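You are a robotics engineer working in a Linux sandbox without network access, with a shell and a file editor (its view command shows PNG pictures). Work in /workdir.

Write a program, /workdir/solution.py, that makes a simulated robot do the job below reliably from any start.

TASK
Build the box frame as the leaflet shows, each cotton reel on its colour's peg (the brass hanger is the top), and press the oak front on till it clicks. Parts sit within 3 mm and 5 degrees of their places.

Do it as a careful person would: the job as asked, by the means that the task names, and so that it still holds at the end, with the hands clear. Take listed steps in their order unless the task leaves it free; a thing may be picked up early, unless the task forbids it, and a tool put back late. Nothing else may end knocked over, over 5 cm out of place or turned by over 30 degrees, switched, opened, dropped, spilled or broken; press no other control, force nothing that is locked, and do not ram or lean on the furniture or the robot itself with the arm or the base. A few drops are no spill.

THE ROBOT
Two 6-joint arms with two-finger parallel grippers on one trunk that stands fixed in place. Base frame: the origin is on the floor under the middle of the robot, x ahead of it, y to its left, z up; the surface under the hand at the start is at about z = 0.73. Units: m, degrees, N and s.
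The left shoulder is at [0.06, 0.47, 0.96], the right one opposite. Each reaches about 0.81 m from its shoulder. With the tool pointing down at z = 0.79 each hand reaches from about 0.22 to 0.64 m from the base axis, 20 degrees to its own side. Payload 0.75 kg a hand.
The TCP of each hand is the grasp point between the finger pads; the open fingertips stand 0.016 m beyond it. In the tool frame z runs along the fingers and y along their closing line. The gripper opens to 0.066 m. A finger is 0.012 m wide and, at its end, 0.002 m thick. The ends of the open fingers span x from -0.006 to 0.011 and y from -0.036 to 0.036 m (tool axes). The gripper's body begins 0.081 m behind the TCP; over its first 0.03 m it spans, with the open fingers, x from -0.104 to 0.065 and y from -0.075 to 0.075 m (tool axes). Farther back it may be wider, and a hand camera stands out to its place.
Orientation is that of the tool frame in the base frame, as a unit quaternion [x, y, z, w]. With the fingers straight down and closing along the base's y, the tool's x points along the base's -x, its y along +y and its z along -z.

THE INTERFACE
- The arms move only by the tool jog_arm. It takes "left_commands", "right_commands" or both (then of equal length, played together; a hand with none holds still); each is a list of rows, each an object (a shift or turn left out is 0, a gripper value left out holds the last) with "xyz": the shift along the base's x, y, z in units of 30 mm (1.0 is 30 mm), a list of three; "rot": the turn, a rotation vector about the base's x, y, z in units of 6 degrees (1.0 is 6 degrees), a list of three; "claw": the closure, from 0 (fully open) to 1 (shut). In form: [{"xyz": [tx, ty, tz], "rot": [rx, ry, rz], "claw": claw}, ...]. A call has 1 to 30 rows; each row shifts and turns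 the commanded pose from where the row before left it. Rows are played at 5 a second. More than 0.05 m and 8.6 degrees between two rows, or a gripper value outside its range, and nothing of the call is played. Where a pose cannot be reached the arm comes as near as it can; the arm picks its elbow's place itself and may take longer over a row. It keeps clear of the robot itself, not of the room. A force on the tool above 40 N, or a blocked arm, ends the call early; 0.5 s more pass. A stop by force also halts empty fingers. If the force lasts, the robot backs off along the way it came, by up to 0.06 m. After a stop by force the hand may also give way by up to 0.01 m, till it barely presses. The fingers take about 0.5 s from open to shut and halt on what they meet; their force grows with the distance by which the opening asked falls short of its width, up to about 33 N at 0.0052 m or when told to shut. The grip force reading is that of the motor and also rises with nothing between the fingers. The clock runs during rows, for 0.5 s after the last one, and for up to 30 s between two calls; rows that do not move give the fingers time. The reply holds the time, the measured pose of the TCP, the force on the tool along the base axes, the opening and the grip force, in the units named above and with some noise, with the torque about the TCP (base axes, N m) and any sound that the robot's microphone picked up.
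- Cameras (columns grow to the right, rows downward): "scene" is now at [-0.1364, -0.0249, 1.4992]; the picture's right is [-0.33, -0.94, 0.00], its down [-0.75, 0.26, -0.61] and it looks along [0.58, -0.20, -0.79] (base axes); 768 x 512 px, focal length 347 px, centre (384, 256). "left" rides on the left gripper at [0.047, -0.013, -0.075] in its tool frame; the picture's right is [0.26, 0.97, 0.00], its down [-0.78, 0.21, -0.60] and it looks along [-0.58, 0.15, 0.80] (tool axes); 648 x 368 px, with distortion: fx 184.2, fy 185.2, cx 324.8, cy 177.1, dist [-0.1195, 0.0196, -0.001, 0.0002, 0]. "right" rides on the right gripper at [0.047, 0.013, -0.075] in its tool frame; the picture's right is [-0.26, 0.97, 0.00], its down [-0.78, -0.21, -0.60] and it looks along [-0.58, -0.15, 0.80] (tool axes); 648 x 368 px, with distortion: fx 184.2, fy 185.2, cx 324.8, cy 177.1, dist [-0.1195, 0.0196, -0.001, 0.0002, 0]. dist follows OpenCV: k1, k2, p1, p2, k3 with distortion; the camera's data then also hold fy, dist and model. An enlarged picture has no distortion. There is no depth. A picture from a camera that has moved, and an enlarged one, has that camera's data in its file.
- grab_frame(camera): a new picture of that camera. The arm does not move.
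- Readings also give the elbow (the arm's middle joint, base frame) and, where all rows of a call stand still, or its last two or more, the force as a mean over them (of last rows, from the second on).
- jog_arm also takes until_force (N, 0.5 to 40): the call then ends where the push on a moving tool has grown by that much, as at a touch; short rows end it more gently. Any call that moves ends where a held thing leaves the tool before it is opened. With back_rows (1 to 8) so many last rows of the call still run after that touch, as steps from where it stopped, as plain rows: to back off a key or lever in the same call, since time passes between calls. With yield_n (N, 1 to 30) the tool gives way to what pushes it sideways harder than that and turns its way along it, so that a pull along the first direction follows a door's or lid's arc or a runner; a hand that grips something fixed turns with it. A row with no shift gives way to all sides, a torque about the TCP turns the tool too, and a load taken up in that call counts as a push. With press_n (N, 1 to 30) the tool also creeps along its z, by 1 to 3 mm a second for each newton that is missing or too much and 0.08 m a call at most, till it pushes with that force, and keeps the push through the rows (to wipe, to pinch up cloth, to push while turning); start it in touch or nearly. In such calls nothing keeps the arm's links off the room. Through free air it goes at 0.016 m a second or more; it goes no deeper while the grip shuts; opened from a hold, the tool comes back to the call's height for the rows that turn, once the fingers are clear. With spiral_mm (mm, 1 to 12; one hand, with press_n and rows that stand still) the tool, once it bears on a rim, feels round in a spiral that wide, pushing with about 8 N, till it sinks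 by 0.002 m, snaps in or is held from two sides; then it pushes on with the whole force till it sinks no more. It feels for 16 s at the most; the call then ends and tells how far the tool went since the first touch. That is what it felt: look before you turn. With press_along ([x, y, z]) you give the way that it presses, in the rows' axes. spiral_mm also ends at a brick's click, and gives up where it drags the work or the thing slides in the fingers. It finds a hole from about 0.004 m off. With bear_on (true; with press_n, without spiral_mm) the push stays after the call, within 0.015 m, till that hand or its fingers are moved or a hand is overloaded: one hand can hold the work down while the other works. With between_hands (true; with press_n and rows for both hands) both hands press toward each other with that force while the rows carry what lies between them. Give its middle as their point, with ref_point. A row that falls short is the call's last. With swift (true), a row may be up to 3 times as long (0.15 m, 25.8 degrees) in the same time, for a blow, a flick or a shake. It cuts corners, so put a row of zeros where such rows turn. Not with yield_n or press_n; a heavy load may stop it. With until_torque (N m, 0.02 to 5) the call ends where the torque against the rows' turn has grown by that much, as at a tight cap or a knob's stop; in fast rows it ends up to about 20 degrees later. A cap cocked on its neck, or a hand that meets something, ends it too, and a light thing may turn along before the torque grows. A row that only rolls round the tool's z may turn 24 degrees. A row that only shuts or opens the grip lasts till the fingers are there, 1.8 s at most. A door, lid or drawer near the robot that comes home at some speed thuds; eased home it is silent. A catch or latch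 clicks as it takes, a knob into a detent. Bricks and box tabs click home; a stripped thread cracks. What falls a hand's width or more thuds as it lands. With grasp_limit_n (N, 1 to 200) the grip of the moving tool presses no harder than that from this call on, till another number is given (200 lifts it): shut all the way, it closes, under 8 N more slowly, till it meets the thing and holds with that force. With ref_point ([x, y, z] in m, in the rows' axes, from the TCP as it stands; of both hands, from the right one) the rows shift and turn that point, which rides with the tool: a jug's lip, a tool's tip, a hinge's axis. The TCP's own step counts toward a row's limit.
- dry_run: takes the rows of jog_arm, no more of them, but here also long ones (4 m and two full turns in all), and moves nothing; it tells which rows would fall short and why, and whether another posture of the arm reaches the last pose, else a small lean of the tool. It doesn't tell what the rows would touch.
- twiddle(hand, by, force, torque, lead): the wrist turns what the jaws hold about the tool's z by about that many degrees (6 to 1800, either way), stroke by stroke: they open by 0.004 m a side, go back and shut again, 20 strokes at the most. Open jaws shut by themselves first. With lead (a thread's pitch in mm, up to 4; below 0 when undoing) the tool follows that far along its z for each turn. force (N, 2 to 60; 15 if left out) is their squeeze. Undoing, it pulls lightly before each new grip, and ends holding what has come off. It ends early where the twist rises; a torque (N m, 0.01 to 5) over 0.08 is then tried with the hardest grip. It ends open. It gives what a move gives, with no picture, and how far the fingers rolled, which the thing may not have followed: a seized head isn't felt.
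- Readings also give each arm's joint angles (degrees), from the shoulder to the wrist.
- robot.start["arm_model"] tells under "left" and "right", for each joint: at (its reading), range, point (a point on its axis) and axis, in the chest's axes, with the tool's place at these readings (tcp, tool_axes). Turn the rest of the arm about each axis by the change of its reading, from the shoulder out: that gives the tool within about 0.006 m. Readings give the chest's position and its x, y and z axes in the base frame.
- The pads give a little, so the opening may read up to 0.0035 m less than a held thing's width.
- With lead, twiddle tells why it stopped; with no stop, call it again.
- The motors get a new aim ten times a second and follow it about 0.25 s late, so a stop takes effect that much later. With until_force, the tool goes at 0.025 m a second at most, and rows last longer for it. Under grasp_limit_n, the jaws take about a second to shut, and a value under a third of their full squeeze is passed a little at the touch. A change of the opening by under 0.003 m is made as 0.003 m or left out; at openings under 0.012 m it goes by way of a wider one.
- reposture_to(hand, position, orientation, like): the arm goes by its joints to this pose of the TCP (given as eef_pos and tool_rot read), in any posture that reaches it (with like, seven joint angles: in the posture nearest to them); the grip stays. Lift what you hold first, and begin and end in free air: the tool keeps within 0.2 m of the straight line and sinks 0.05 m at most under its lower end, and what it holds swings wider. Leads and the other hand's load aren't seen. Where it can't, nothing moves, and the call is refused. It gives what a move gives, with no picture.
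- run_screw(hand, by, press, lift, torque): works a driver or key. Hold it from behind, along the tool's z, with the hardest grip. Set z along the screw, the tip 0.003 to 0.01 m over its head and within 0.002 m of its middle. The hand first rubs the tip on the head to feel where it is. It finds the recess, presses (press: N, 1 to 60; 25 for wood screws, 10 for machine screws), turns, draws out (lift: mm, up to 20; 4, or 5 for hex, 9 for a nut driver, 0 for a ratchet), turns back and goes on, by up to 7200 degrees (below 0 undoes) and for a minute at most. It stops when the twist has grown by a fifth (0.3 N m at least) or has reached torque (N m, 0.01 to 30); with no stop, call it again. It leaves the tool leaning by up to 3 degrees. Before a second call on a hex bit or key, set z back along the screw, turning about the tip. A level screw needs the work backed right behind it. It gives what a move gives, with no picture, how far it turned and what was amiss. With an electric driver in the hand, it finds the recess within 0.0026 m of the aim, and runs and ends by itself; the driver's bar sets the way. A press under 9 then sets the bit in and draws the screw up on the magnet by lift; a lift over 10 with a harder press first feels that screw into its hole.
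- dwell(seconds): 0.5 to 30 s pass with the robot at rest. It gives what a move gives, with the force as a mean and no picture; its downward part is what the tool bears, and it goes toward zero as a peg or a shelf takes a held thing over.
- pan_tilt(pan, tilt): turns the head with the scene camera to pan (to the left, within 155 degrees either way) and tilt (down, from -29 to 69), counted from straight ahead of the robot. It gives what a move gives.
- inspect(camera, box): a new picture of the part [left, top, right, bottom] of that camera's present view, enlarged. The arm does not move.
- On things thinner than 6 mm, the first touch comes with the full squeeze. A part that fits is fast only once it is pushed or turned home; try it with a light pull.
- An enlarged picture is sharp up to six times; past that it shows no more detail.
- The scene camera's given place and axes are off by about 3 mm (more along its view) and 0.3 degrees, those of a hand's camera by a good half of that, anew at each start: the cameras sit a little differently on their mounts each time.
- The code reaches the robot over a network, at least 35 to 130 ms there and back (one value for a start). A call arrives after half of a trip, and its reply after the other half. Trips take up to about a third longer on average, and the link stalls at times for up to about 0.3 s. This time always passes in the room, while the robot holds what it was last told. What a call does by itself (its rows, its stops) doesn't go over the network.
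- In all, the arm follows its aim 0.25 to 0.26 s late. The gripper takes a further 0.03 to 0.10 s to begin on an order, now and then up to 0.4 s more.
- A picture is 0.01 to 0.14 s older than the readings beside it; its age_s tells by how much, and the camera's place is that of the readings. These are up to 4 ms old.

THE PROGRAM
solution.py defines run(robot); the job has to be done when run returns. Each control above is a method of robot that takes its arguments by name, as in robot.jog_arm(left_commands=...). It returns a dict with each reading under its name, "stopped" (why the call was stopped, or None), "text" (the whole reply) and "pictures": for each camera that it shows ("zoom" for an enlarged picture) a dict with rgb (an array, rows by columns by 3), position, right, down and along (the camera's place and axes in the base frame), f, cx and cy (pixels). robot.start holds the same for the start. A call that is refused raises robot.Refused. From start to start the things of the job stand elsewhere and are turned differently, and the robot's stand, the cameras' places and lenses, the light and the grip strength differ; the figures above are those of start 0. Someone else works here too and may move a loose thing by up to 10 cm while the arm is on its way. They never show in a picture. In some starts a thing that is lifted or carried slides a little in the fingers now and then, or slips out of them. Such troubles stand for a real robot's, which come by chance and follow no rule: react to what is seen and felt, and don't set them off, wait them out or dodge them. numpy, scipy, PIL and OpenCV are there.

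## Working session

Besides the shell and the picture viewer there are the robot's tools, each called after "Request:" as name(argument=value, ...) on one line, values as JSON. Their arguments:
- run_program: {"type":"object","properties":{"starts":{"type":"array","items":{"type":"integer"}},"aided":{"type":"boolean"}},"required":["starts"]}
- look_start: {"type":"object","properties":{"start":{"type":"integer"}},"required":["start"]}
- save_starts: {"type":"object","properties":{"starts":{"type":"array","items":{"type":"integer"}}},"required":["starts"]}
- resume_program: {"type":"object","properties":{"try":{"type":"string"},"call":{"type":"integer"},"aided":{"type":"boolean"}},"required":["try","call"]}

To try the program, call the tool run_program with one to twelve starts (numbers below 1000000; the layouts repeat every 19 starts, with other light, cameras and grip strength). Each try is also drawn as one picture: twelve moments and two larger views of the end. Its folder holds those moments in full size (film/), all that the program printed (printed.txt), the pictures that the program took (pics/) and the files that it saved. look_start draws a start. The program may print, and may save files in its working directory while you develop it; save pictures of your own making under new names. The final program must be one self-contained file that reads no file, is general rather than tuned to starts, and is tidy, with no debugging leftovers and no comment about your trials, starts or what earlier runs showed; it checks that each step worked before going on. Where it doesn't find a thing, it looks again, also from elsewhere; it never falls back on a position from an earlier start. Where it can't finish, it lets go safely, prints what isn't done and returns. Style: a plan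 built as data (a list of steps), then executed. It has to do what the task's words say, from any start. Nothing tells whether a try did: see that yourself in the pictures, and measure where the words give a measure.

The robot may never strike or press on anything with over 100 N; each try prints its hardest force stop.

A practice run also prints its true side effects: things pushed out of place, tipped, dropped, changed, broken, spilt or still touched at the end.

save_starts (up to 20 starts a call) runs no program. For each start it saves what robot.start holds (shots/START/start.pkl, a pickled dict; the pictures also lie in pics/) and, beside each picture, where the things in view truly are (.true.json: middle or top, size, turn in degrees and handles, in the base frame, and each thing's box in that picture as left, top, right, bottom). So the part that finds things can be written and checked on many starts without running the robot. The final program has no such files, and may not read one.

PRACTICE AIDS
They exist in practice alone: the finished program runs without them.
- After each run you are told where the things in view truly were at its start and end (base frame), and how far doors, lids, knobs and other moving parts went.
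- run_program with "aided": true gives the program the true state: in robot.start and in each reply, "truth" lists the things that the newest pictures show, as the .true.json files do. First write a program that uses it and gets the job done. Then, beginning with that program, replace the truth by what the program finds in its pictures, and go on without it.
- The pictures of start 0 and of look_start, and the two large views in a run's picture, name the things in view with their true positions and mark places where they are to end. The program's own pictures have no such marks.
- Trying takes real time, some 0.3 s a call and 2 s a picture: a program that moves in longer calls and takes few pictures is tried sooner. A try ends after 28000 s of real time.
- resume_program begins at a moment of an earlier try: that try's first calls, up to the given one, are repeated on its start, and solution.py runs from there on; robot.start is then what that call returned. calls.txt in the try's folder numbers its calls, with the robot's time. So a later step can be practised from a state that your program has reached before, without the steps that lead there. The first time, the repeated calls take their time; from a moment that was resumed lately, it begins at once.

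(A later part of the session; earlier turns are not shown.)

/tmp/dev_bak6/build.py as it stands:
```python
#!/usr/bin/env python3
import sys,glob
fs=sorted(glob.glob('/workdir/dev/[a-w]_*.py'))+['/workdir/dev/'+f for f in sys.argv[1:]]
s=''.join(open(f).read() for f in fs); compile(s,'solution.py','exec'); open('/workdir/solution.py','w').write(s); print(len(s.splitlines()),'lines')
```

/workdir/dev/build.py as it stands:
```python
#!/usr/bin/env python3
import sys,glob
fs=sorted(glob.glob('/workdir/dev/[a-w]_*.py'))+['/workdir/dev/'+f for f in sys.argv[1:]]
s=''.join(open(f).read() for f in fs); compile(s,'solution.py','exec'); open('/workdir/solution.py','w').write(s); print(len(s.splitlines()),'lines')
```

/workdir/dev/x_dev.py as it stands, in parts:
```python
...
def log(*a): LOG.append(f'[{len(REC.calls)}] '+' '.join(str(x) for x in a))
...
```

View /tmp/a.png

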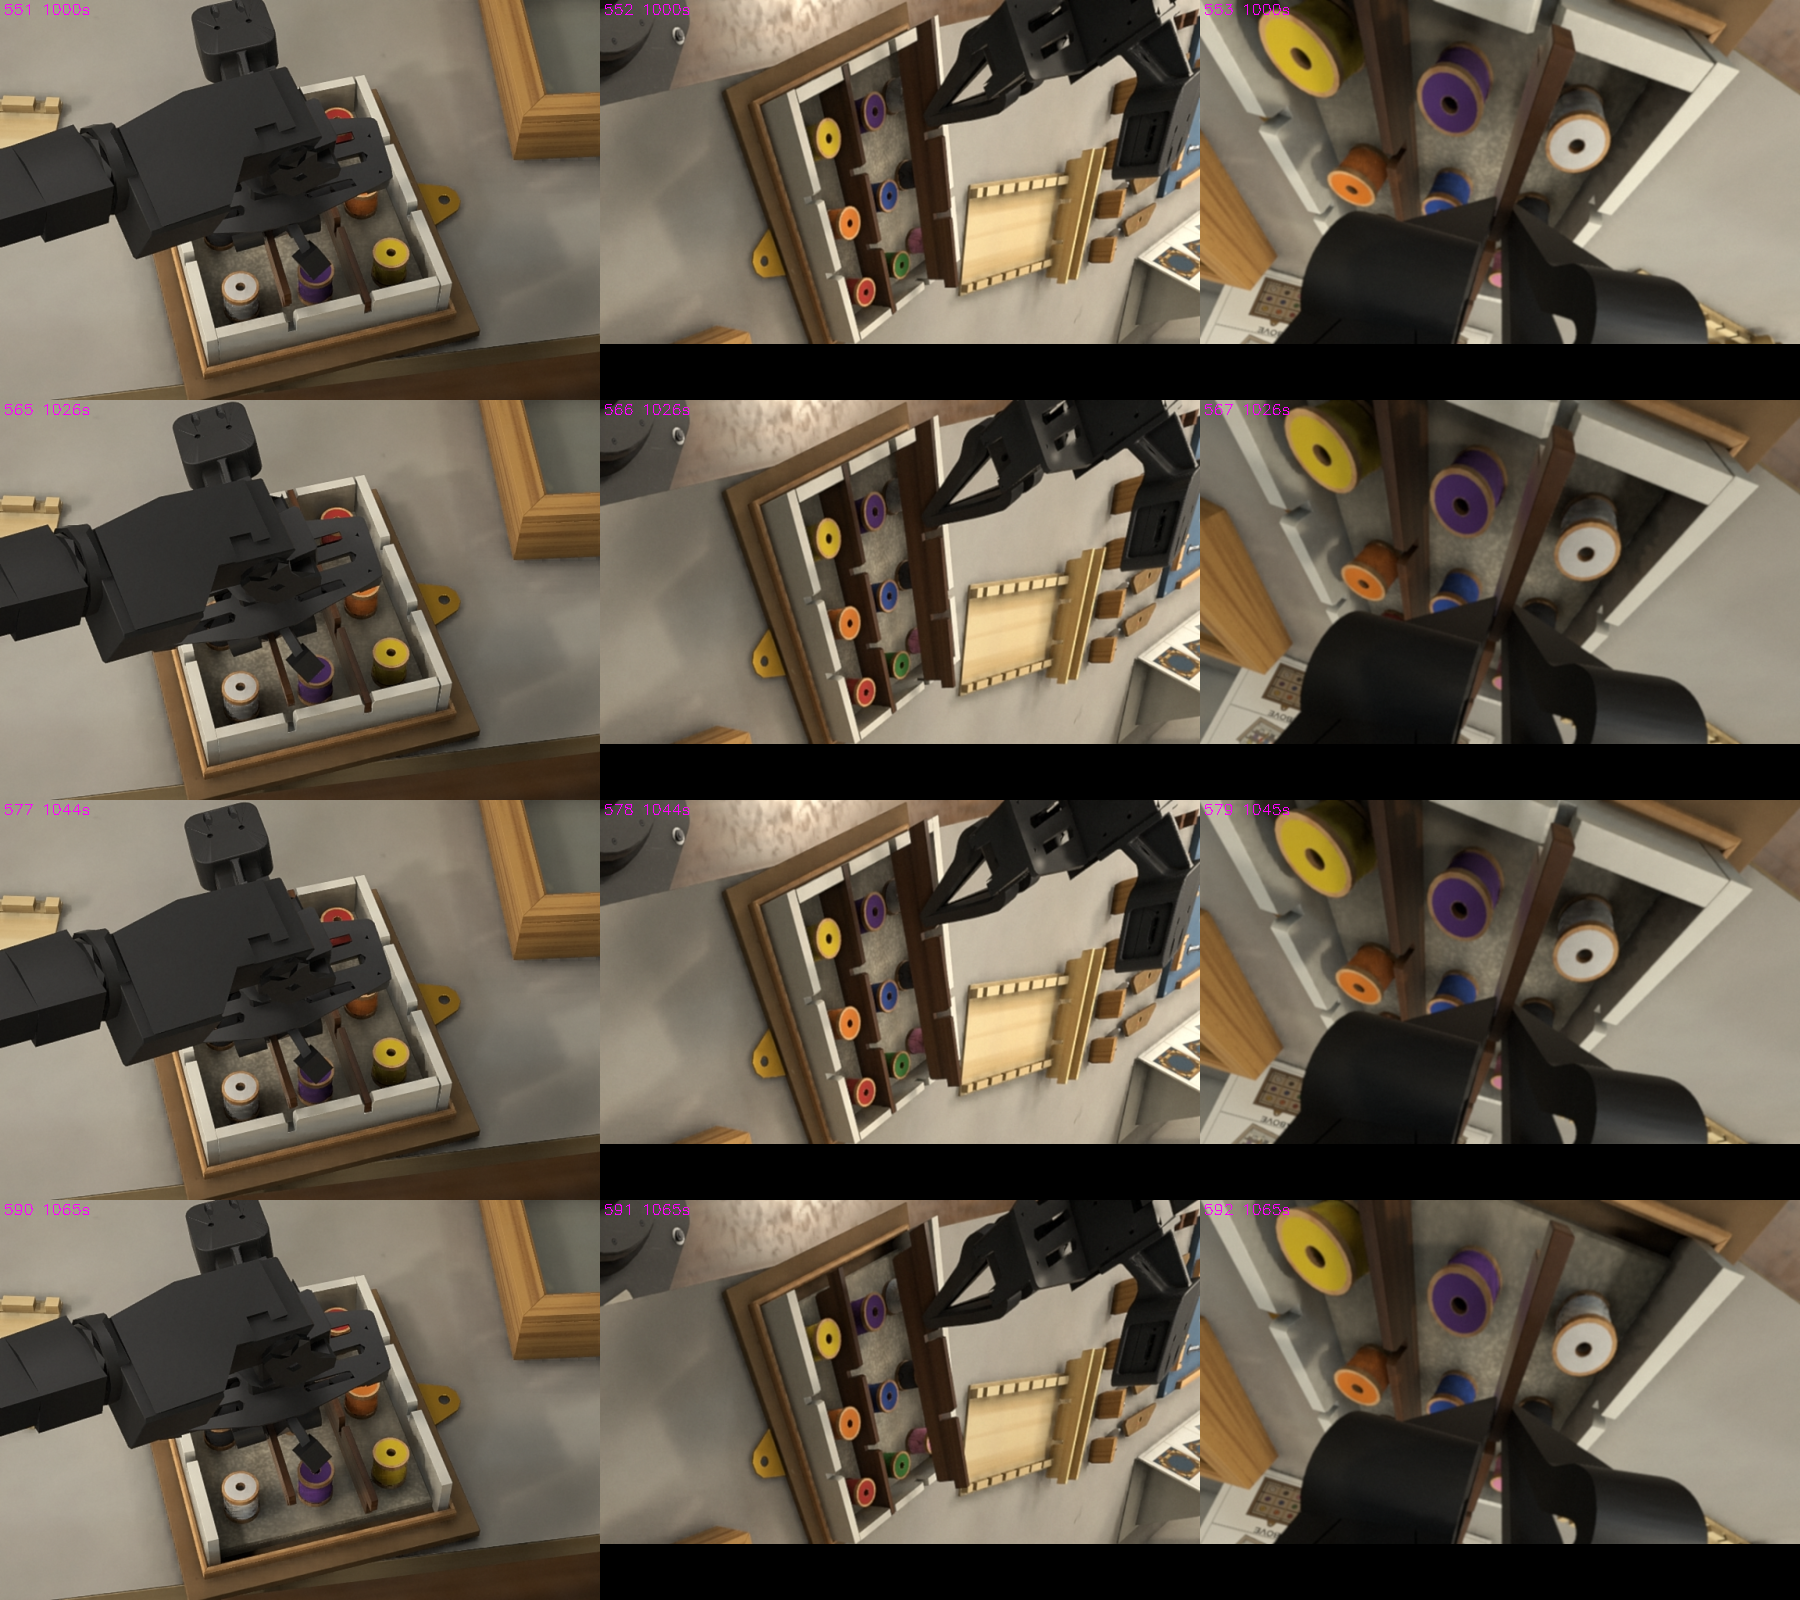

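```bash
cd /workdir && for d in runs/03[589]_*; do echo -n "$(basename $d):$(tail -1 $d/calls.txt | cut -d' ' -f1,2)  "; done; echo; cat dev/x_dev.py dev/x_main.py; cat /tmp/st.py; cat /tmp/lg.sh
```

```text
035_start112:810 1448.4  035_start113:726 1270.5  035_start114:682 1116.4  035_start115:724 1217.5  035_start116:744 1368.1  035_start117:768 1323.1  035_start118:814 1366.4  035_start119:762 1339.3  035_start120:748 1343.4  035_start121:895 1644.9  035_start122:812 1410.7  035_start123:844 1495.4  038_start124:735 1233.2  038_start125:741 1263.6  038_start126:647 1168.9  038_start127:789 1365.5  038_start128:827 1453.9  038_start129:738 1318.2  038_start130:774 1366.9  038_start131:830 1524.4  038_start132:722 1274.7  038_start133:833 1394.7  038_start134:772 1380.3  038_start135:839 1458.8  039_start126:987 1877.1  039_start136:766 1408.1  039_start137:769 1291.7  039_start138:757 1307.3  039_start139:753 1321.4  039_start140:764 1429.8  039_start141:826 1399.5  039_start142:774 1322.7  039_start143:755 1257.2  039_start144:808 1470.9  039_start145:784 1362.8  039_start146:732 1213.9  


# ================= development only
import pickle,time,os,traceback
np.set_printoptions(precision=1,suppress=True,linewidth=220)
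U=np.array([1e3]*3+[1/DEG]*3)
LOG=[]; DRAW=True; DBG=[]
def log(*a): LOG.append(f'[{len(REC.calls)}] '+' '.join(str(x) for x in a))
class Rec:
    def __init__(s,robot): s.r=robot; s.start=robot.start; s.Refused=robot.Refused; s.calls=[]; s.truth=robot.start.get('truth')
    def __getattr__(s,name):
        def f(**kw):
            r=getattr(s.r,name)(**kw); s.calls.append((name,kw,{**r,'pictures':{k:{a:b for a,b in p.items() if a!='rgb'} for k,p in r['pictures'].items()}}))
            s.truth=r.get('truth') or s.truth
            for l in r['text'].split('\n'):
                if not l.startswith(('t:','left_','right_','chest','head','left j','right j','stops so')) and name=='jog_arm': log('  >',l[:200])
            return r
        return f
    def save(s):
        pickle.dump((s.start,s.calls),open('rec.pkl','wb')); open('log.txt','w').write('\n'.join(LOG)+'\n')
def overlay(view,fit):
    if not hasattr(view,'im'): view.im=np.clip(view.rgb,0,255).astype('u1')[...,::-1].copy()
    if hasattr(fit,'good') and len(fit.good)==len(fit.edges.at):
        for p,g in zip(np.rint(fit.edges.at).astype(int),fit.good): view.im[p[1],p[0]]=(0,255,0) if g else (255,0,255)
    os.makedirs('ov',exist_ok=True); cv2.imwrite(f'ov/{view.n:04d}.jpg',view.im,[1,92,cv2.IMWRITE_JPEG_SAMPLING_FACTOR,cv2.IMWRITE_JPEG_SAMPLING_FACTOR_444])
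_match=Bench.match
def match(self,view,frame,body,others,least):
    T=frame.T; fit=_match(self,view,frame,body,others,least)
    log('   fit',view.camera.name,getattr(frame,'name','fingers'),f'{fit.match:.2f} n{fit.count:.0f}',step_between(T,fit.T)*U,'*' if fit.passes(least) else '')
    if DRAW and frame not in view.__dict__.setdefault('drawn',[]): view.drawn.append(frame); overlay(view,fit)
    return fit
_observe=Bench.observe
def observe(self,thing,*views):
    L=thing.local; k=len(LOG); r=_observe(self,thing,*views); n=len(views); ls=LOG[k:]; del LOG[k:]
    short=lambda l:(lambda w:w[2][0]+[x for x in w if x[:2] in('0.','1.')][0][1:]+[x for x in w if x[0]=='n' and x[1:].isdigit()][0]+('' if w[-1]=='*' else '-'))(l.split())
    log('  obs',thing.name,r,'|'.join(' '.join(short(l) for l in ls[i:i+n]) for i in range(0,len(ls),n)),step_between(np.eye(4),inv(L)@thing.local)*U)
    return r
Bench.observe=observe
Bench.match=match
def dev(main):
    def run(robot):
        global REC
        REC=Rec(robot); t0=time.time()
        try: main(REC)
        except Exception as e:
            import traceback; print('EXC',type(e).__name__,str(e)[:160],' '.join(f'{x.name}:{x.lineno}' for x in traceback.extract_tb(e.__traceback__)[1:]))
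        finally: REC.save(); print('calls',len(REC.calls),'real',round(time.time()-t0),'cpu',round(time.process_time()))
    return run
def gs(h): 
    G=h.grasp.tool; return f"{h.arm.side} c{h.cost:.1f} tip{apply(G,FINGERTIP)*1e3} lean{np.arcsin(G[2,0])/DEG:.0f} cam{np.arctan2(G[1,0],G[0,0])/DEG:.0f}"
def wrap(cls,name,after=None,before=None):
    f=getattr(cls,name)
    def g(self,*a,**k):
        if before: before(self,*a,**k)
        r=f(self,*a,**k)
        if after: after(self,r,*a,**k)
        return r
    setattr(cls,name,g)
wrap(Planner,'transfer',lambda s,r,t,*a:log('PLAN',t.name,gs(r[0]),'|',None if r[1] is None else (r[1][:3,3]*1e3,round(yaw_of(r[1])/DEG)),'|',gs(r[2])))
wrap(View,'__init__',lambda s,*a:setattr(s,'n',getattr(REC.r,'k',0) if type(REC.r).__name__=='Loose' else len(REC.calls)))
wrap(Arm,'settle',lambda s,r,g,*a,**k:log('  settled',step_between(g,s.T)*U))
wrap(Arm,'grip',lambda s,r,o,**k:log('  grip',s.side,round(o*1e3,1),s.width))
wrap(Planner,'haul',lambda s,r,t,*a:log('HAUL',t.name,gs(r[0]),len(r[1]),step_between(r[1][0],r[1][-1])*U))
wrap(Handler,'tow',lambda s,r,t,h,path,*a:log('  TOW err',step_between(path[-1],t.T)*U,'slip',step_between(h.grasp.tool,inv(t.T)@h.arm.T)*U,'rel',step_between(np.eye(4),inv(s.bench.back.T)@t.T)*U,'back',s.bench.back.T[:2,3]*1e3))
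wrap(Bench,'find',lambda s,r,t,*a:log('FIND',t.name,t.known,step_between(np.eye(4),t.T)*U))
def lie(T): return np.r_[T[:3,3]*1e3,Rotation.from_matrix(T[:3,:3]).as_euler('xyz',degrees=True)]
_ff=Bench.find_fallen
def ff(s,t,*a):
    k=len(LOG); _ff(s,t,*a); del LOG[k:]; log('FALLEN',t.name,t.known,lie(t.T),[(x['centre'],x['yaw'],x['tilt']) for x in REC.truth or [] if norm(np.array(x['centre'])-t.T[:3,3])<.012])
Bench.find_fallen=ff
_misfit=misfit
def misfit(t,T):
    r=_misfit(t,T); who=traceback.extract_stack(limit=2)[0].name
    if who in('confirm','draw_on','hand_over'): log('  MISFIT',who,t.name,round(r*1e3,1),step_between(np.eye(4),inv(T)@t.T)*U)
    return r
wrap(Handler,'lower',lambda s,r,arm,g,*a:log('  LOWER',round(r*1e3,1),step_between(g,arm.T)*U,s.bench.reply[arm.side+'_force']))
def _names(G):
    d={'C:'+k:v for k,v in G.items() if isinstance(v,type) and v.__module__==G['Arm'].__module__}
    d.update({'K:'+k:v for k,v in G.items() if isinstance(v,(G['Kind'],G['Body']))}); d.update({'P:'+s.name:s.kind for s in G['PLAN'] if 'reel' in s.name}); return d
def dump_state(w,path,G=None):
    G=G or globals(); ids={id(v):k for k,v in _names(G).items()}; ids[id(w.bench.robot)]='robot'; ids[id(w.troubles)]='none'
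    class P(pickle.Pickler):
        def persistent_id(s,o): return 'none' if isinstance(o,np.ndarray) and o.ndim==3 and o.shape[0]>300 else ids.get(id(o))
    os.makedirs(os.path.dirname(path),exist_ok=True); P(open(path,'wb')).dump(w)
def load_state(robot,path):
    d=_names(globals()); d['robot']=robot; d['none']=None
    class Q(pickle.Unpickler):
        def persistent_load(s,k): return d[k]
    return Q(open(path,'rb')).load()
RESUME=None
_run=run
def before_step(s,step):
    s.index=[i for i,x in enumerate(FULL) if x is step][0]; log('STEP',s.index,step.action.__name__,step.name); dump_state(s,f'state/{len(REC.calls)}.pkl')
def before_recover(s,t):
    tb=traceback.extract_tb(t.__traceback__); m=f'TROUBLE step {s.index} {type(t).__name__} {str(t)[:90]} '+' '.join(x.name for x in tb[1:]); log(m); print(len(REC.calls),m)
    s.pending=(t.thing if isinstance(t,Lost) else None,); dump_state(s,f'state/{len(REC.calls)}t.pkl'); s.pending=None
FULL=list(PLAN); wrap(Builder,'carry_out',before=before_step); wrap(Builder,'recover',before=before_recover)
def main(robot):
    if RESUME:
        w=load_state(robot,RESUME); w.troubles=(Trouble,robot.Refused); del PLAN[:w.index]
        if getattr(w,'pending',None):
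            t=w.pending[0]; first=[Lost(t) if t else Trouble('resumed')]; act=PLAN[0].action
            def again(*a):
                if first: raise first.pop()
                act(*a)
            PLAN[0]=FULL[w.index]=PLAN[0]._replace(action=again)
        Builder.__new__=lambda *a:w; Builder.__init__=lambda *a:None
    _run(robot)
run=dev(main)
import sys,glob,re,pickle,numpy as np
vec=lambda l:np.array(re.findall(r'\[([-\d. e+]+)\]',l)[1].split(),float)
for d in sorted(sum([glob.glob(f'/workdir/runs/{a}*') for a in sys.argv[1:]],[])):
    step='';ev=[];held=False
    for l in open(d+'/log.txt'):
        n=l[1:l.index(']')] if l[0]=='[' else ''
        if 'STEP' in l: step=l.split()[2]
        if ' grip ' in l: held=l.split()[3]=='0.0' or held and last!=l.split()[2]; last=l.split()[2] if l.split()[3]=='0.0' else locals().get('last')
        if 'LOWER' in l and float(l.split()[2])>2.5: ev.append(f'{step}@{n}:L{float(l.split()[2]):.0f}')
        if ' obs ' in l and int(step)>1:
            v=vec(l)
            if 'False' in l: ev.append(f'{step}@{n}:F-'+l.split()[2])
            elif int(step)<20 and step!='11' and (np.linalg.norm(v[:3])>3 or np.linalg.norm(v[3:])>4.5): ev.append(f"{step}@{n}:{'H' if held else 'J'}{np.linalg.norm(v[:3]):.0f}/{np.linalg.norm(v[3:]):.0f}"+(l.split()[2] if l.split()[2] in('back','rack','oak') else ''))
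        if '  >' in l and 'snap' not in l and 'mean' not in l: ev.append(f'{step}@{n}:'+l[l.index('>'):].strip()[:60])
    S,C=pickle.load(open(d+'/rec.pkl','rb')); F=[(max(np.linalg.norm(c[2][h+'_force']) for h in('left','right')),k+1) for k,c in enumerate(C) if 'left_force' in c[2]]
    print(d.split('/')[-1],'F%.0f@%d'%max(F),' '.join(ev))
#!/bin/bash
f=/workdir/runs/$1/log.txt; [ -f $1/log.txt ] && f=$1/log.txt
awk -F'[][]' -v a=$2 -v b=$3 '$2>=a && $2<=b' $f | sed 's/  */ /g; s/\[ /[/g; s/\([ [-]\)0\./\1./g; s/-\. /. /g' | grep -v "${4:-fingers}" | cut -c1-190
```

```bash
cd /workdir && cat dev/g_robot.py dev/j_planner.py
```

```text
# ---------------------------------------------------------------- cameras and arms

class Camera(Frame):
    def __init__(self, robot, belief, name, picture, local, freedom, carrier=None):
        super().__init__(belief, local, freedom, carrier)
        self.robot, self.name, self.whole = robot, name, View(picture, self)

    def enlarge(self, box):
        return self.robot.inspect(camera=self.name, box=[int(round(v)) for v in box])["pictures"]["zoom"]

    def enlarge_at(self, point, width):
        """A picture that shows so many metres around a point."""
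        self.whole.T = self.T
        size = self.whole.size
        half = size / 2 * np.clip(width * self.whole.focal[0] / apply(inv(self.T), point)[2] / size[0], 1 / 6, 0.9)
        middle = np.clip(self.whole.project(point), half, size - half)
        return self.enlarge([*(middle - half), *(middle + half)])


HAND_VIEW = (224, 10, 424, 240)
JOINT_ERROR = np.array([0.7, 1.0, 1.0, 2.2, 2.0, 2.5]) * DEG
JOINT_PLAY = np.array([0.11, 0.18, 0.25, 0.25, 0.25, 0.25]) * DEG
RUN_UP = np.array([0.3, 0.9, 0.8, 0.6, 0.8, 0.6]) * DEG
FULL_OPENING, EMPTY = 66 * MM, 1.5 * MM


def lead(q, lean):
    """How far the aims must be ahead of the joints against sag and friction; lean is the way each joint last went."""
    reach = UPPER_ARM * np.sin(q[1] + ELBOW_BEND) + FOREARM * np.sin(q[1] + q[2])
    friction = np.array([0.1, 0.4 + 1.7 * reach, 0.42, 0.05, 0.18, 0.08])
    sag = np.array([0, 3.5 * reach - 0.8, 0.3, 0, 0, 0])
    return (lean * friction - sag) * DEG


class Arm:
    """One arm. Its true joint angles are the read ones plus a lasting error and a changing play."""

    def __init__(self, robot, belief, side, on_reply):
        self.robot, self.belief, self.side, self.on_reply = robot, belief, side, on_reply
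        self.errors = np.zeros((2, 6))
        self.slot = belief.enrol(self, np.diag(np.r_[JOINT_ERROR, JOINT_PLAY]))
        self.q, self.lean = read_joints(side, robot.start), np.zeros(6)
        self.aim, self.seen_at = self.q + lead(self.q, self.lean), self.q
        self.read(robot.start)
        picture = robot.start["pictures"][side]
        self.camera = Camera(robot, belief, side, picture, inv(self.T) @ camera_pose(picture), loose(1.8, 0.25), self)

    @property
    def posture(self):
        return self.q + self.errors.sum(0)

    @property
    def T(self):
        return forward(self.side, self.posture)

    def slopes(self, point):
        slopes = np.zeros((6, len(self.belief.spread)))
        slopes[:, self.slot] = np.tile(lever(self.T[:3, 3], point) @ jacobian(self.side, self.posture), 2)
        return slopes

    def correct(self, step):
        self.errors = self.errors + step.reshape(2, 6)

    def read(self, reply):
        self.q, self.width = read_joints(self.side, reply), reply[self.side + "_gripper_width"]
        self.push = reply[self.side + "_force"][2]

    def drift(self):
        """The farther the arm has gone since the last picture, the less is known of its play."""
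        way, self.seen_at = self.q - self.seen_at, self.q
        keep = np.exp(-np.abs(way) / (15 * DEG) - norm(way) / (60 * DEG) - min(0.05, norm(way) / (10 * DEG)))
        self.errors[1] *= keep
        fresh = np.r_[np.zeros(6), JOINT_PLAY * np.sqrt(1 - keep ** 2)]
        self.belief.fade(self.slot, np.r_[np.ones(6), keep], np.diag(fresh))

    def bodies(self, posture=None, width=None):
        frames = joint_frames(self.side, self.posture if posture is None else posture)
        hand = hand_body(round((self.width if width is None else width) / MM))
        return [(hand, frames[-1]), (LINK, frames[2]), (LINK, frames[1])]

    def suits(self, posture, spare):
        q = posture - self.errors[0]
        return ((q > JOINT_LOW + spare).all() and (q < JOINT_HIGH - spare * np.array([1, 0.4, 1, 1, 1, 1])).all()
                and q[2] > 26 * DEG + spare and q[4] > 9 * DEG + spare and abs(q[3]) < 126 * DEG - spare)

    def posture_for(self, T, spare=6 * DEG):
        """The true joint angles that put the tool at T with some room left to move, or None."""
        posture = inverse(self.side, T)
        return posture if posture is not None and self.suits(posture, spare) else None

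    def reach(self, T):
        posture = self.posture_for(T, -2 * DEG)
        if posture is None:
            raise Trouble(f"the {self.side} hand cannot reach that far")
        return posture

    def send(self, aims, opening=None, **options):
        """Play joint aims as rows of jog_arm."""
        path = [self.aim]
        for aim in aims:
            step = step_between(forward(self.side, path[-1]), forward(self.side, aim))
            count = 1 + int(max(norm(step[:3]) / 0.047, norm(step[3:]) / (8 * DEG)))
            path += list(np.linspace(path[-1], aim, count + 1)[1:])
        for first in range(0, len(path) - 1, 30):
            poses = [forward(self.side, q) for q in path[first:first + 31]]
            steps = [step_between(a, b) for a, b in zip(poses, poses[1:])]
            rows = [{"xyz": (s[:3] / 0.03).tolist(), "rot": (s[3:] / (6 * DEG)).tolist()} for s in steps]
            if opening is not None:
                rows[0]["claw"] = float(np.clip(1 - opening / FULL_OPENING, 0, 1))
            reply = self.robot.jog_arm(**{self.side + "_commands": rows}, **options)
            self.aim = path[first + len(rows)]
            self.on_reply(reply)
            if reply["stopped"]:
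                self.aim, self.lean = self.q, np.array([0, 0.6, 0.6, 0, 0, 0])
                raise Trouble(f"the {self.side} arm was stopped: {reply['stopped']}")

    def advance(self, moves, opening=None):
        """Make joint moves, one a row."""
        aims, q = [self.aim], self.q
        for move in moves:
            lean = self.lean + np.minimum(np.abs(6 * move / RUN_UP), 1) ** 2 * (np.sign(move) - self.lean)
            aims.append(aims[-1] + move + lead(q + move, lean) - lead(q, self.lean))
            q, self.lean = q + move, lean
        self.send(aims[1:] + aims[-1:], opening)

    def follow(self, postures, pace=0.025, opening=None):
        """Go through postures, by at most pace metres a row."""
        moves, here = [], self.posture
        for posture in postures:
            speed = np.max([np.abs(jacobian(self.side, q) @ (posture - here)) for q in (here, posture)], 0)
            count = int(np.ceil(max(norm(speed[:3]), 0.22 * norm(speed[3:]), 0.2 * np.abs(posture - here).max(), 1e-9)
                                / pace))
            moves += [(posture - here) / count] * count
            here = posture
        self.advance(moves, opening)

    def slide(self, goal, pace=0.012):
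        """Go straight to a pose nearby."""
        self.follow([self.reach(T) for T in between(self.T, goal, pitch=pace)[1:]], pace)

    def is_at(self, goal, within):
        miss = step_between(self.T, goal)
        return max(norm(miss[:2]), abs(miss[2]) / 4, 0.03 * norm(miss[3:5]), 0.11 * abs(miss[5])) < within

    def run_up(self, posture):
        """A posture just above another one, from where every joint goes on the way that it goes in a descent."""
        sink = np.linalg.solve(jacobian(self.side, posture), [0, 0, -8 * MM, 0, 0, 0])
        return posture - np.copysign(np.maximum(np.abs(sink), RUN_UP), sink + 0.05 * RUN_UP)

    def settle(self, goal, within=0.5 * MM):
        """Come to a pose nearby with the same run-up each time, so that friction leaves the same error."""
        for count, share in enumerate((1, 0.9, 0.7, 0.6, 0.6, 0.6)):
            if self.is_at(goal, within * (1 + 0.15 * count)):
                return
            end = self.posture + share * (self.reach(goal) - self.posture)
            start = self.run_up(end)
            self.follow([start, *np.linspace(start, end, 4)], 0.014)

    def grip(self, opening, **options):
        self.send([self.aim] * 3, opening, **options)


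# ---------------------------------------------------------------- choosing grasps and routes

Hold = namedtuple("Hold", "cost arm grasp choice")        # choice: the index of the pose that the thing has then
REACH_IN, SQUEEZE_IN, LET_GO = 14 * MM, 7 * MM, 6 * MM    # how much wider than a thing the fingers open
MEETING_POINTS = [(0.36, 0.0, 0.93), (0.33, -0.09, 0.95), (0.33, 0.09, 0.95), (0.43, 0.0, 0.95)]


def strain(q):
    """What it costs to work in a posture: a stretched arm or a straight or twisted wrist is unsteady."""
    q = q / DEG
    return (max(0, 55 - q[2]) / 13) ** 2 + (max(0, 40 - q[4], q[4] - 108) / 15) ** 2 + (q[3] / 70) ** 2 \
        + (max(0, abs(q[5]) - 140) / 15) ** 2 + (max(0, q[1] - 62) / 4) ** 2


class Planner:
    def __init__(self, bench):
        self.bench, self.rng = bench, np.random.default_rng(0)

    def clutter(self, *but):
        """All that stands on the table."""
        things = [t for t in self.bench.things if t.known and t not in but and t.carrier not in self.bench.arms]
        return [(t.kind.hull, t.T) for t in things]

    def obstacles(self, *but):
        return self.clutter(*but) + [(TABLE_TOP, np.eye(4)), (TRUNK, np.eye(4))]

    def outfit(self, arm, posture=None):
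        """The hand, the forearm and what the hand holds."""
        bodies = arm.bodies(posture)[:2]
        return bodies + [(t.kind.hull, bodies[0][1] @ t.local) for t in self.bench.load(arm)]

    def room(self, arm, posture, scene):
        return min(clearance(apply(T, body.probes), scene) for body, T in self.outfit(arm, posture))

    def route(self, arm, goal):
        """Postures that lead to the goal, well clear of everything."""
        other, start, rng = self.bench.other(arm), arm.posture, np.random.default_rng(0)
        scene = self.obstacles() + self.outfit(other) + other.bodies()[2:]
        ends = [(q, self.room(arm, q, scene)) for q in (start, goal)]

        def needed(q, margin):
            return min(margin, *(gap - 2 * MM + 0.03 * norm(q - end) for end, gap in ends))

        def is_clear(path, margin):
            samples = [a + (b - a) * share for a, b in zip(path, path[1:])
                       for share in np.linspace(1, 0, 2 + int(norm(b - a) / (3 * DEG)))[:-1]]
            return all(self.room(arm, q, scene) > needed(q, margin) for q in rng.permutation(samples))

        def raised(q, height):
            slopes = jacobian(arm.side, q) * np.repeat([1, 0.15], 3)[:, None]
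            return q + np.linalg.solve(slopes.T @ slopes + 1e-4 * np.eye(6), slopes[2] * height)

        for attempt in range(400):
            height = (0, 0.03, 0.06, 0.1, 0.15)[attempt % 5]
            a, b = raised(start, height), raised(goal, height)
            swerve = rng.normal(size=6) * [1, 0.6, 1, 0.3, 0.6, 0.3] * min(attempt // 5 * 2, 25) * DEG
            shares = np.sort(rng.random((2, 6)), 0) if attempt >= 5 else ()
            path = [start, a, *(a + (b - a) * share + swerve for share in shares), b, goal]
            if all(arm.suits(q, 0) for q in path[1:-1]) or attempt == 0:
                if is_clear(path, 0.025 if attempt < 200 else 0.012):
                    return path[1:] if attempt else [goal]
        raise Trouble(f"no free way for the {arm.side} arm")

    def stance(self, arm, tool, width, scene):
        """What it costs to have the tool at a pose; infinite where it can't be."""
        posture = arm.posture_for(tool)
        if posture is None or arm.posture_for(shift(z=0.05) @ tool) is None:
            return np.inf
        probes = hand_body(round(width / MM)).probes
        near = probes[:, 2] > -34 * MM
        body = clearance(apply(tool, probes[~near]), scene)
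        tips = clearance(apply(tool, probes[near]), scene) if body > 7 * MM else 0
        if tips < 0.5 * MM:
            return np.inf
        return strain(posture) + (max(0, 6 - tips / MM) / 3) ** 2 + (max(0, 25 - body / MM) / 9) ** 2

    def holds(self, arm, thing, poses, spare, grasps=None):
        """The ways, cheapest first, in which an arm can hold a thing that lies at one of the poses."""
        scene, costs, found = self.obstacles(thing), {}, []
        for g in grasps or thing.kind.grasps:
            tools, options = np.reshape(poses, (-1, 4, 4)) @ g.tool, [(np.inf, 0)]
            for choice in np.flatnonzero(tools[:, 2, 2] < -0.5):
                key = (tools[choice].round(3) + 0.0).tobytes()
                if key not in costs:
                    costs[key] = self.stance(arm, tools[choice], g.width + spare, scene)
                options.append((costs[key], choice))
            cost, choice = min(options)
            if cost < np.inf:
                found.append(Hold(cost, arm, g, choice))
        return sorted(found, key=lambda hold: hold.cost + hold.grasp.cost)

    def spots(self, thing, rest):
        """Some poses, new ones each time, in which a thing that rests this way has room around it on the table."""
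        scene, free = self.clutter(thing), []
        for y, heading in itertools.product(np.arange(-0.55, 0.36, 0.04), headings(30)):
            edge = self.bench.brink - apply(heading @ rest, thing.kind.hull.corners)[:, 0].min()
            row = [shift(edge + x, y) @ heading @ rest for x in (0.09, 0.05, 0.13, 0.01)]
            rooms = [clearance(apply(T, thing.kind.hull.probes), scene, 0.06) for T in row]
            if max(rooms) > 0.025:
                free.append(row[np.argmax(rooms)])
        count = 50 if rest[2, 2] > 0.5 else 12
        return [T @ twin for T in self.rng.permutation(free)[:count] for twin in thing.kind.twins]

    def escort(self, arm, thing, poses, grasps):
        """The cheapest hold with which an arm can take a thing and go along with it through all the poses."""
        scenes = [self.obstacles(thing)] + [self.obstacles(thing, *self.bench.load(thing))] * len(poses)
        best = Hold(np.inf, arm, None, 0)
        for g in sorted(grasps, key=lambda g: g.cost):
            cost = g.cost
            for T, scene in zip([thing.T, *poses[::-1]], scenes):
                if cost < best.cost:
                    cost = max(cost, g.cost + self.stance(arm, T @ g.tool, g.width + REACH_IN, scene))
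            best = Hold(cost, arm, g, 0) if cost < best.cost else best
        return best

    def haul(self, thing, goals, grasps):
        """A hold, and a free path along which it slides a thing over the table to one of the goals."""
        scene, rng, ways = self.clutter(thing, *self.bench.load(thing)), np.random.default_rng(0), []

        def gap(T):
            return clearance(apply(T, thing.kind.hull.probes) + 3 * MM * UP, scene)

        margin = min(np.clip(max(map(gap, goals)) - MM, 3 * MM, 12 * MM), gap(thing.T) - MM)
        goals = [goal for goal in goals if gap(goal) > margin]
        for attempt, goal in itertools.product(range(600), goals):
            step = step_between(thing.T, goal)
            swerve = rng.normal(size=6) * [1, 1, 0, 0, 0, 0] * min(attempt, 50) * MM
            stops = [nudged(thing.T, step * share + swerve) for share in np.sort(rng.random((2, 6)), 0) if attempt]
            path = between(thing.T, *stops, goal)
            if all(gap(T) > margin for T in rng.permutation(path)):
                holds = [self.escort(arm, thing, path, grasps) for arm in self.bench.arms]
                ways += [(hold.cost + len(path) / 5, hold, path) for hold in holds if hold.grasp]
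            if ways and attempt > 10 * min(way[1].cost for way in ways) and goal is goals[-1] or len(ways) > 20:
                break
        if not ways:
            raise Awkward(f"there is no room to slide the {thing.name}")
        return min(ways, key=lambda way: way[0])[1:]

    def meeting(self, thing, give, take):
        """The cheapest (cost, pose of the thing) for passing it from one hold to another."""
        scene, options = self.obstacles(thing), []
        roll = turn(x=-np.arctan2(give.grasp.tool[1, 2], -give.grasp.tool[2, 2]) / 2)
        for point, heading, pitch in itertools.product(MEETING_POINTS, headings(20), (0, -20, 20)):
            T = shift(*point) @ heading @ turn(y=pitch * DEG) @ roll
            postures = [hold.arm.posture_for(T @ hold.grasp.tool @ shift(z=z))
                        for z in (0, -0.05) for hold in (give, take)]
            if all(q is not None for q in postures):
                options.append((sum(map(strain, postures)) / 2 + abs(pitch) / 50, T, postures))
        for cost, T, postures in sorted(options, key=lambda option: option[0])[:8]:
            giver = self.outfit(give.arm, postures[0])[:2]
            if (min(self.room(hold.arm, q, scene) for hold, q in zip((give, take), postures)) > 0.025
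                    and clearance(apply(T, thing.kind.hull.probes), scene) > 0.025
                    and self.room(take.arm, postures[1], giver[1:]) > 0.025):
                return cost, T
        return np.inf, None

    def pairs(self, gives, takes):
        """Pairs of holds, cheapest first, in which the two hands keep apart."""
        lattice = itertools.product((-6, -3, 0, 3, 6), (-3, 0, 3), range(-4, 5))
        ways = unit(np.array([way for way in lattice if any(way)]))

        def reaches(holds, ways):
            corners = hand_body(30).corners
            corners = np.vstack([corners, corners - 0.04 * UP])
            return np.float32([(apply(hold.grasp.tool, corners) @ ways.T).max(0) for hold in holds])

        taken = reaches(takes, -ways)
        gaps = np.array([-(given + taken).min(1) for given in reaches(gives, ways)]) / MM
        costs = np.add.outer([h.cost + 0.7 * h.grasp.cost for h in gives], [h.cost + h.grasp.cost for h in takes])
        costs = np.where(gaps > 12, costs + (np.maximum(0, 30 - gaps) / 12) ** 2, np.inf)
        order = zip(*np.unravel_index(np.argsort(costs, axis=None)[:3000], costs.shape))
        return [(costs[i, j], gives[i], takes[j]) for i, j in order if costs[i, j] < np.inf]

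    def transfer(self, thing, seats):
        """The cheapest way to bring a thing to one of the seats: (first hold, meeting pose or None, last hold)."""
        arms, picks, places = self.bench.arms, {}, {}
        for arm in arms:
            if thing.carrier is arm:
                picks[arm] = [Hold(0, arm, Grasp(inv(thing.local), arm.width, 0), 0)]
                places[arm] = self.holds(arm, thing, seats, LET_GO, [picks[arm][0].grasp])
            else:
                picks[arm] = [] if thing.carrier in arms else (self.holds(arm, thing, [thing.T], REACH_IN)
                                                               or self.holds(arm, thing, [thing.T], SQUEEZE_IN))
                places[arm] = self.holds(arm, thing, seats, LET_GO)
        if not any(picks.values()):
            raise Crowded(thing)
        ways = [(np.inf, None)]
        for arm in arms:
            ends = {id(hold.grasp): hold for hold in places[arm]}
            ways += [(pick.cost + pick.grasp.cost + ends[id(pick.grasp)].cost, pick, None, ends[id(pick.grasp)])
                     for pick in picks[arm] if id(pick.grasp) in ends]
        for giver, taker in (arms, arms[::-1]):
            pairs = self.pairs(picks[giver], places[taker]) if picks[giver] and places[taker] else []
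            for cost, give, take in pairs[:8] + pairs[8:400:20] + pairs[400::200]:
                if cost + 3 < min(way[0] for way in ways):
                    more, T = self.meeting(thing, give, take)
                    ways.append((cost + 2.5 + more, give, T, take))
        cost, *way = min(ways, key=lambda way: way[0])
        if cost == np.inf:
            raise Awkward(f"no grasp brings the {thing.name} to its place")
        return way
```

```bash
cd /workdir && cat > /tmp/ins.py <<'E'
import sys,glob,re,numpy as np
from collections import Counter
tot=Counter();bad=Counter()
for d in sorted(sum([glob.glob(f'/workdir/runs/{a}*') for a in sys.argv[1:]],[])):
    step=-1;rec={}
    for l in open(d+'/log.txt'):
        if 'STEP' in l: step=int(l.split()[2]); rec[step]=[l.split()[0],'',[]]
        if 'PLAN' in l and step>=0 and not rec[step][2]: rec[step][1]=re.sub(r' +',' ',l.split('|')[-1].strip())+(' HO' if 'None' not in l else '')
        if 'LOWER' in l: rec[step][2].append(float(l.split()[2]))
    for s,(n,p,L) in rec.items():
        if L:
            tot[s]+=1
            if L[0]>=4: bad[s]+=1; print(d.split('/')[-1],s,n,p,L)
print({s:f'{bad[s]}/{tot[s]}' for s in sorted(tot)})
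E
python /tmp/ins.py 031 035 036 037; python dev/build.py x_dev.py x_main.py
```

```text
031_start103 2 [30] right c0.2 tip[ 0. 0. -3.] lean8 cam165 [18.3, 0.4]
031_start103 5 [129] right c0.3 tip[ 0. 0. -3.] lean16 cam150 [16.8, 0.4]
031_start103 10 [284] right c0.0 tip[ 0. 0. -3.] lean8 cam180 [17.2, 0.5]
031_start103 14 [406] right c0.1 tip[-45. 0. 3.] lean10 cam-0 HO [9.4, -0.3]
031_start103 18 [605] left c0.6 tip[45. 0. 4.] lean20 cam180 [13.8, -0.2]
031_start105 3 [64] right c0.0 tip[ 0. 0. -3.] lean8 cam-165 [17.3, 1.6]
031_start107 8 [215] right c0.7 tip[ 0. 0. -3.] lean-32 cam105 [18.2, 0.2]
031_start108 3 [61] right c0.0 tip[ 0. 0. -3.] lean8 cam180 [18.3, 0.0]
031_start110 5 [115] right c0.2 tip[ 0. 0. -3.] lean8 cam180 [17.7, 0.1]
035_start117 16 [449] left c0.2 tip[15. 0. -2.] lean20 cam180 [4.8, -0.3]
035_start119 15 [393] right c0.0 tip[-15. 0. 3.] lean20 cam-0 HO [9.5, -0.5]
035_start119 18 [502] left c0.4 tip[45. 0. -2.] lean10 cam180 [13.3, -0.9]
035_start121 3 [59] right c0.0 tip[ 0. 0. -3.] lean-0 cam180 [17.3, 18.8, 0.6]
035_start121 18 [554] right c0.1 tip[-45. 0. -2.] lean10 cam-0 HO [13.6, 1.3, -0.5]
035_start121 19 [653] right c0.1 tip[-45. 0. -2.] lean20 cam-0 HO [14.3, -0.9]
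035_start122 2 [30] right c0.2 tip[-0.7 0.2 -3. ] lean8 cam165 [16.5, 0.2]
035_start122 3 [71] right c0.0 tip[-0.7 -0.2 -3. ] lean8 cam-165 [16.0, 0.8]
035_start122 9 [267] right c0.5 tip[-0.7 -0.2 -3. ] lean8 cam-165 [18.3, 0.8]
035_start123 2 [30] right c0.0 tip[-0.7 -1.2 -2.8] lean-16 cam60 [16.2, 0.7]
035_start123 5 [135] right c0.2 tip[ 1. -1.8 -2.6] lean-24 cam120 [15.9, 0.6]
035_start123 14 [417] left c3.1 tip[-60. 0. 9.] lean-20 cam180 [9.4, -0.6]
035_start123 18 [607] left c0.1 tip[-60. 0. -2.] lean-10 cam180 [12.2, -0.4]
036_start20 16 [517] left c0.1 tip[-45. 0. 4.] lean-20 cam180 [8.7, 9.4, 9.2, 11.9, -1.2, 7.2, 11.9, 7.3, 7.3, 0.1, 12.7, 7.3, 7.0, 7.4, -0.3, 7.1, 7.3, 7.3, 7.3, -1.1, 6.9, 6.8, 6.7, 7.0, -1.2, 7.1, 12.8, 7.3, 17.3, 0.4, 11.3, 7.3, 7.1, 7.1, 0.3, 18.9, 7.4, 7.1, 7.2, -0.6]
036_start21 18 [527] right c0.6 tip[-45. 0. -2.] lean20 cam-0 HO [13.9, 13.1, 8.0, -1.1]
036_start22 2 [30] right c0.9 tip[-0. -3.2 -1.8] lean-40 cam90 [15.7, 0.3]
036_start22 6 [161] right c0.0 tip[ 0.4 -1.3 -2.8] lean-16 cam105 [16.7, 0.7]
036_start27 3 [59] right c0.0 tip[-0.7 -0.2 -3. ] lean8 cam-165 [17.3, -0.2]
036_start28 2 [30] right c0.0 tip[-0.7 -1.2 -2.8] lean-16 cam60 [15.9, 3.0]
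036_start31 3 [68] right c0.0 tip[ 0. 0. -3.] lean-0 cam180 [16.3, 0.9]
036_start31 12 [336] right c0.1 tip[15. 0. 3.] lean20 cam180 HO [9.0, -0.0]
036_start32 5 [118] right c0.0 tip[ 0. 0. -3.] lean-0 cam180 [15.8, 0.4]
036_start34 5 [139] right c0.1 tip[-0.7 0. -3. ] lean8 cam180 [18.5, 0.6]
036_start36 8 [191] right c0.0 tip[ 0. -0. -3.] lean-0 cam150 [16.9, 0.8]
037_start20 10 [271] right c0.0 tip[-0.7 -0.2 -3. ] lean8 cam-165 [18.1, 0.3]
037_start22 2 [30] right c0.9 tip[-0. -3.2 -1.8] lean-40 cam90 [17.0, 17.3, 1.0]
037_start22 4 [106] right c0.0 tip[-1.2 0.7 -2.8] lean-16 cam-30 [17.6, 0.2]
037_start27 13 [346] left c0.2 tip[15. 0. 3.] lean-10 cam-0 [10.0, 5.2, 5.5, -0.1]
037_start31 3 [58] right c0.0 tip[ 0. 0. -3.] lean-0 cam180 [16.8, 0.8]
037_start31 15 [445] left c0.2 tip[15. 0. 3.] lean-10 cam-0 [9.2, -0.0]
037_start46 7 [188] right c0.0 tip[-0.6 -0.3 -3. ] lean8 cam-150 [18.4, 0.6]
{2: '6/41', 3: '7/41', 4: '1/41', 5: '5/41', 6: '1/41', 7: '1/41', 8: '2/41', 9: '1/41', 10: '2/41', 12: '1/40', 13: '1/40', 14: '2/39', 15: '2/38', 16: '2/37', 17: '0/36', 18: '5/35', 19: '1/35'}
2186 lines
```

Request:
run_program(starts=[126], aided=true)

```text
start 126: the program ran to its end; ended at 1416 s after 778 calls; force stops 0; side effects: none; picture: runs/040_start126/film.png
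truly, at the start (base frame, m): box frame back middle [0.482, -0.075, 0.749], turned -172.0 degrees; long lining strip middle [0.514, 0.12, 0.757], turned -10.0 degrees; long lining strip middle [0.52, 0.155, 0.757], turned -10.0 degrees; short lining strip middle [0.526, 0.191, 0.757], turned -10.0 degrees; short lining strip middle [0.532, 0.226, 0.757], turned -10.0 degrees; long divider middle [0.538, 0.262, 0.752], turned -10.0 degrees; long divider middle [0.545, 0.297, 0.752], turned -10.0 degrees; short divider middle [0.551, 0.333, 0.752], turned -10.0 degrees; short divider middle [0.557, 0.368, 0.752], turned -10.0 degrees; red cotton reel middle [0.334, -0.512, 0.744], turned -99.0 degrees; orange cotton reel middle [0.398, -0.39, 0.744], turned -76.0 degrees; yellow cotton reel middle [0.337, -0.296, 0.744], turned -86.0 degrees; green cotton reel middle [0.379, -0.474, 0.744], turned -93.0 degrees; blue cotton reel middle [0.363, -0.242, 0.744], turned -93.0 degrees; purple cotton reel middle [0.416, -0.249, 0.744], turned -90.0 degrees; pink cotton reel middle [0.342, -0.352, 0.744], turned -88.0 degrees
truly, at the end (base frame, m): box frame back middle [0.421, -0.179, 0.749], turned -171.0 degrees; long lining strip middle [0.431, -0.249, 0.761], turned 9.0 degrees; long lining strip middle [0.407, -0.082, 0.761], turned 9.0 degrees; short lining strip middle [0.517, -0.151, 0.761], turned -81.0 degrees; short lining strip middle [0.321, -0.181, 0.761], turned -81.0 degrees; long divider middle [0.423, -0.193, 0.766], turned 9.0 degrees; long divider middle [0.415, -0.139, 0.766], turned 9.0 degrees; short divider middle [0.451, -0.161, 0.766], turned -82.0 degrees; short divider middle [0.387, -0.171, 0.766], turned -82.0 degrees; red cotton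 reel middle [0.491, -0.209, 0.764], turned -179.0 degrees; orange cotton reel middle [0.427, -0.219, 0.764], turned -72.0 degrees; yellow cotton reel middle [0.363, -0.229, 0.764], turned -76.0 degrees; green cotton reel middle [0.483, -0.155, 0.764], turned 36.0 degrees; blue cotton reel middle [0.419, -0.165, 0.764], turned 63.0 degrees; purple cotton reel middle [0.355, -0.174, 0.764], turned -16.0 degrees; pink cotton reel middle [0.475, -0.101, 0.764], turned -1.0 degrees
The box frame is built, and its front has clicked home.
calls 778 real 1868 cpu 373
```

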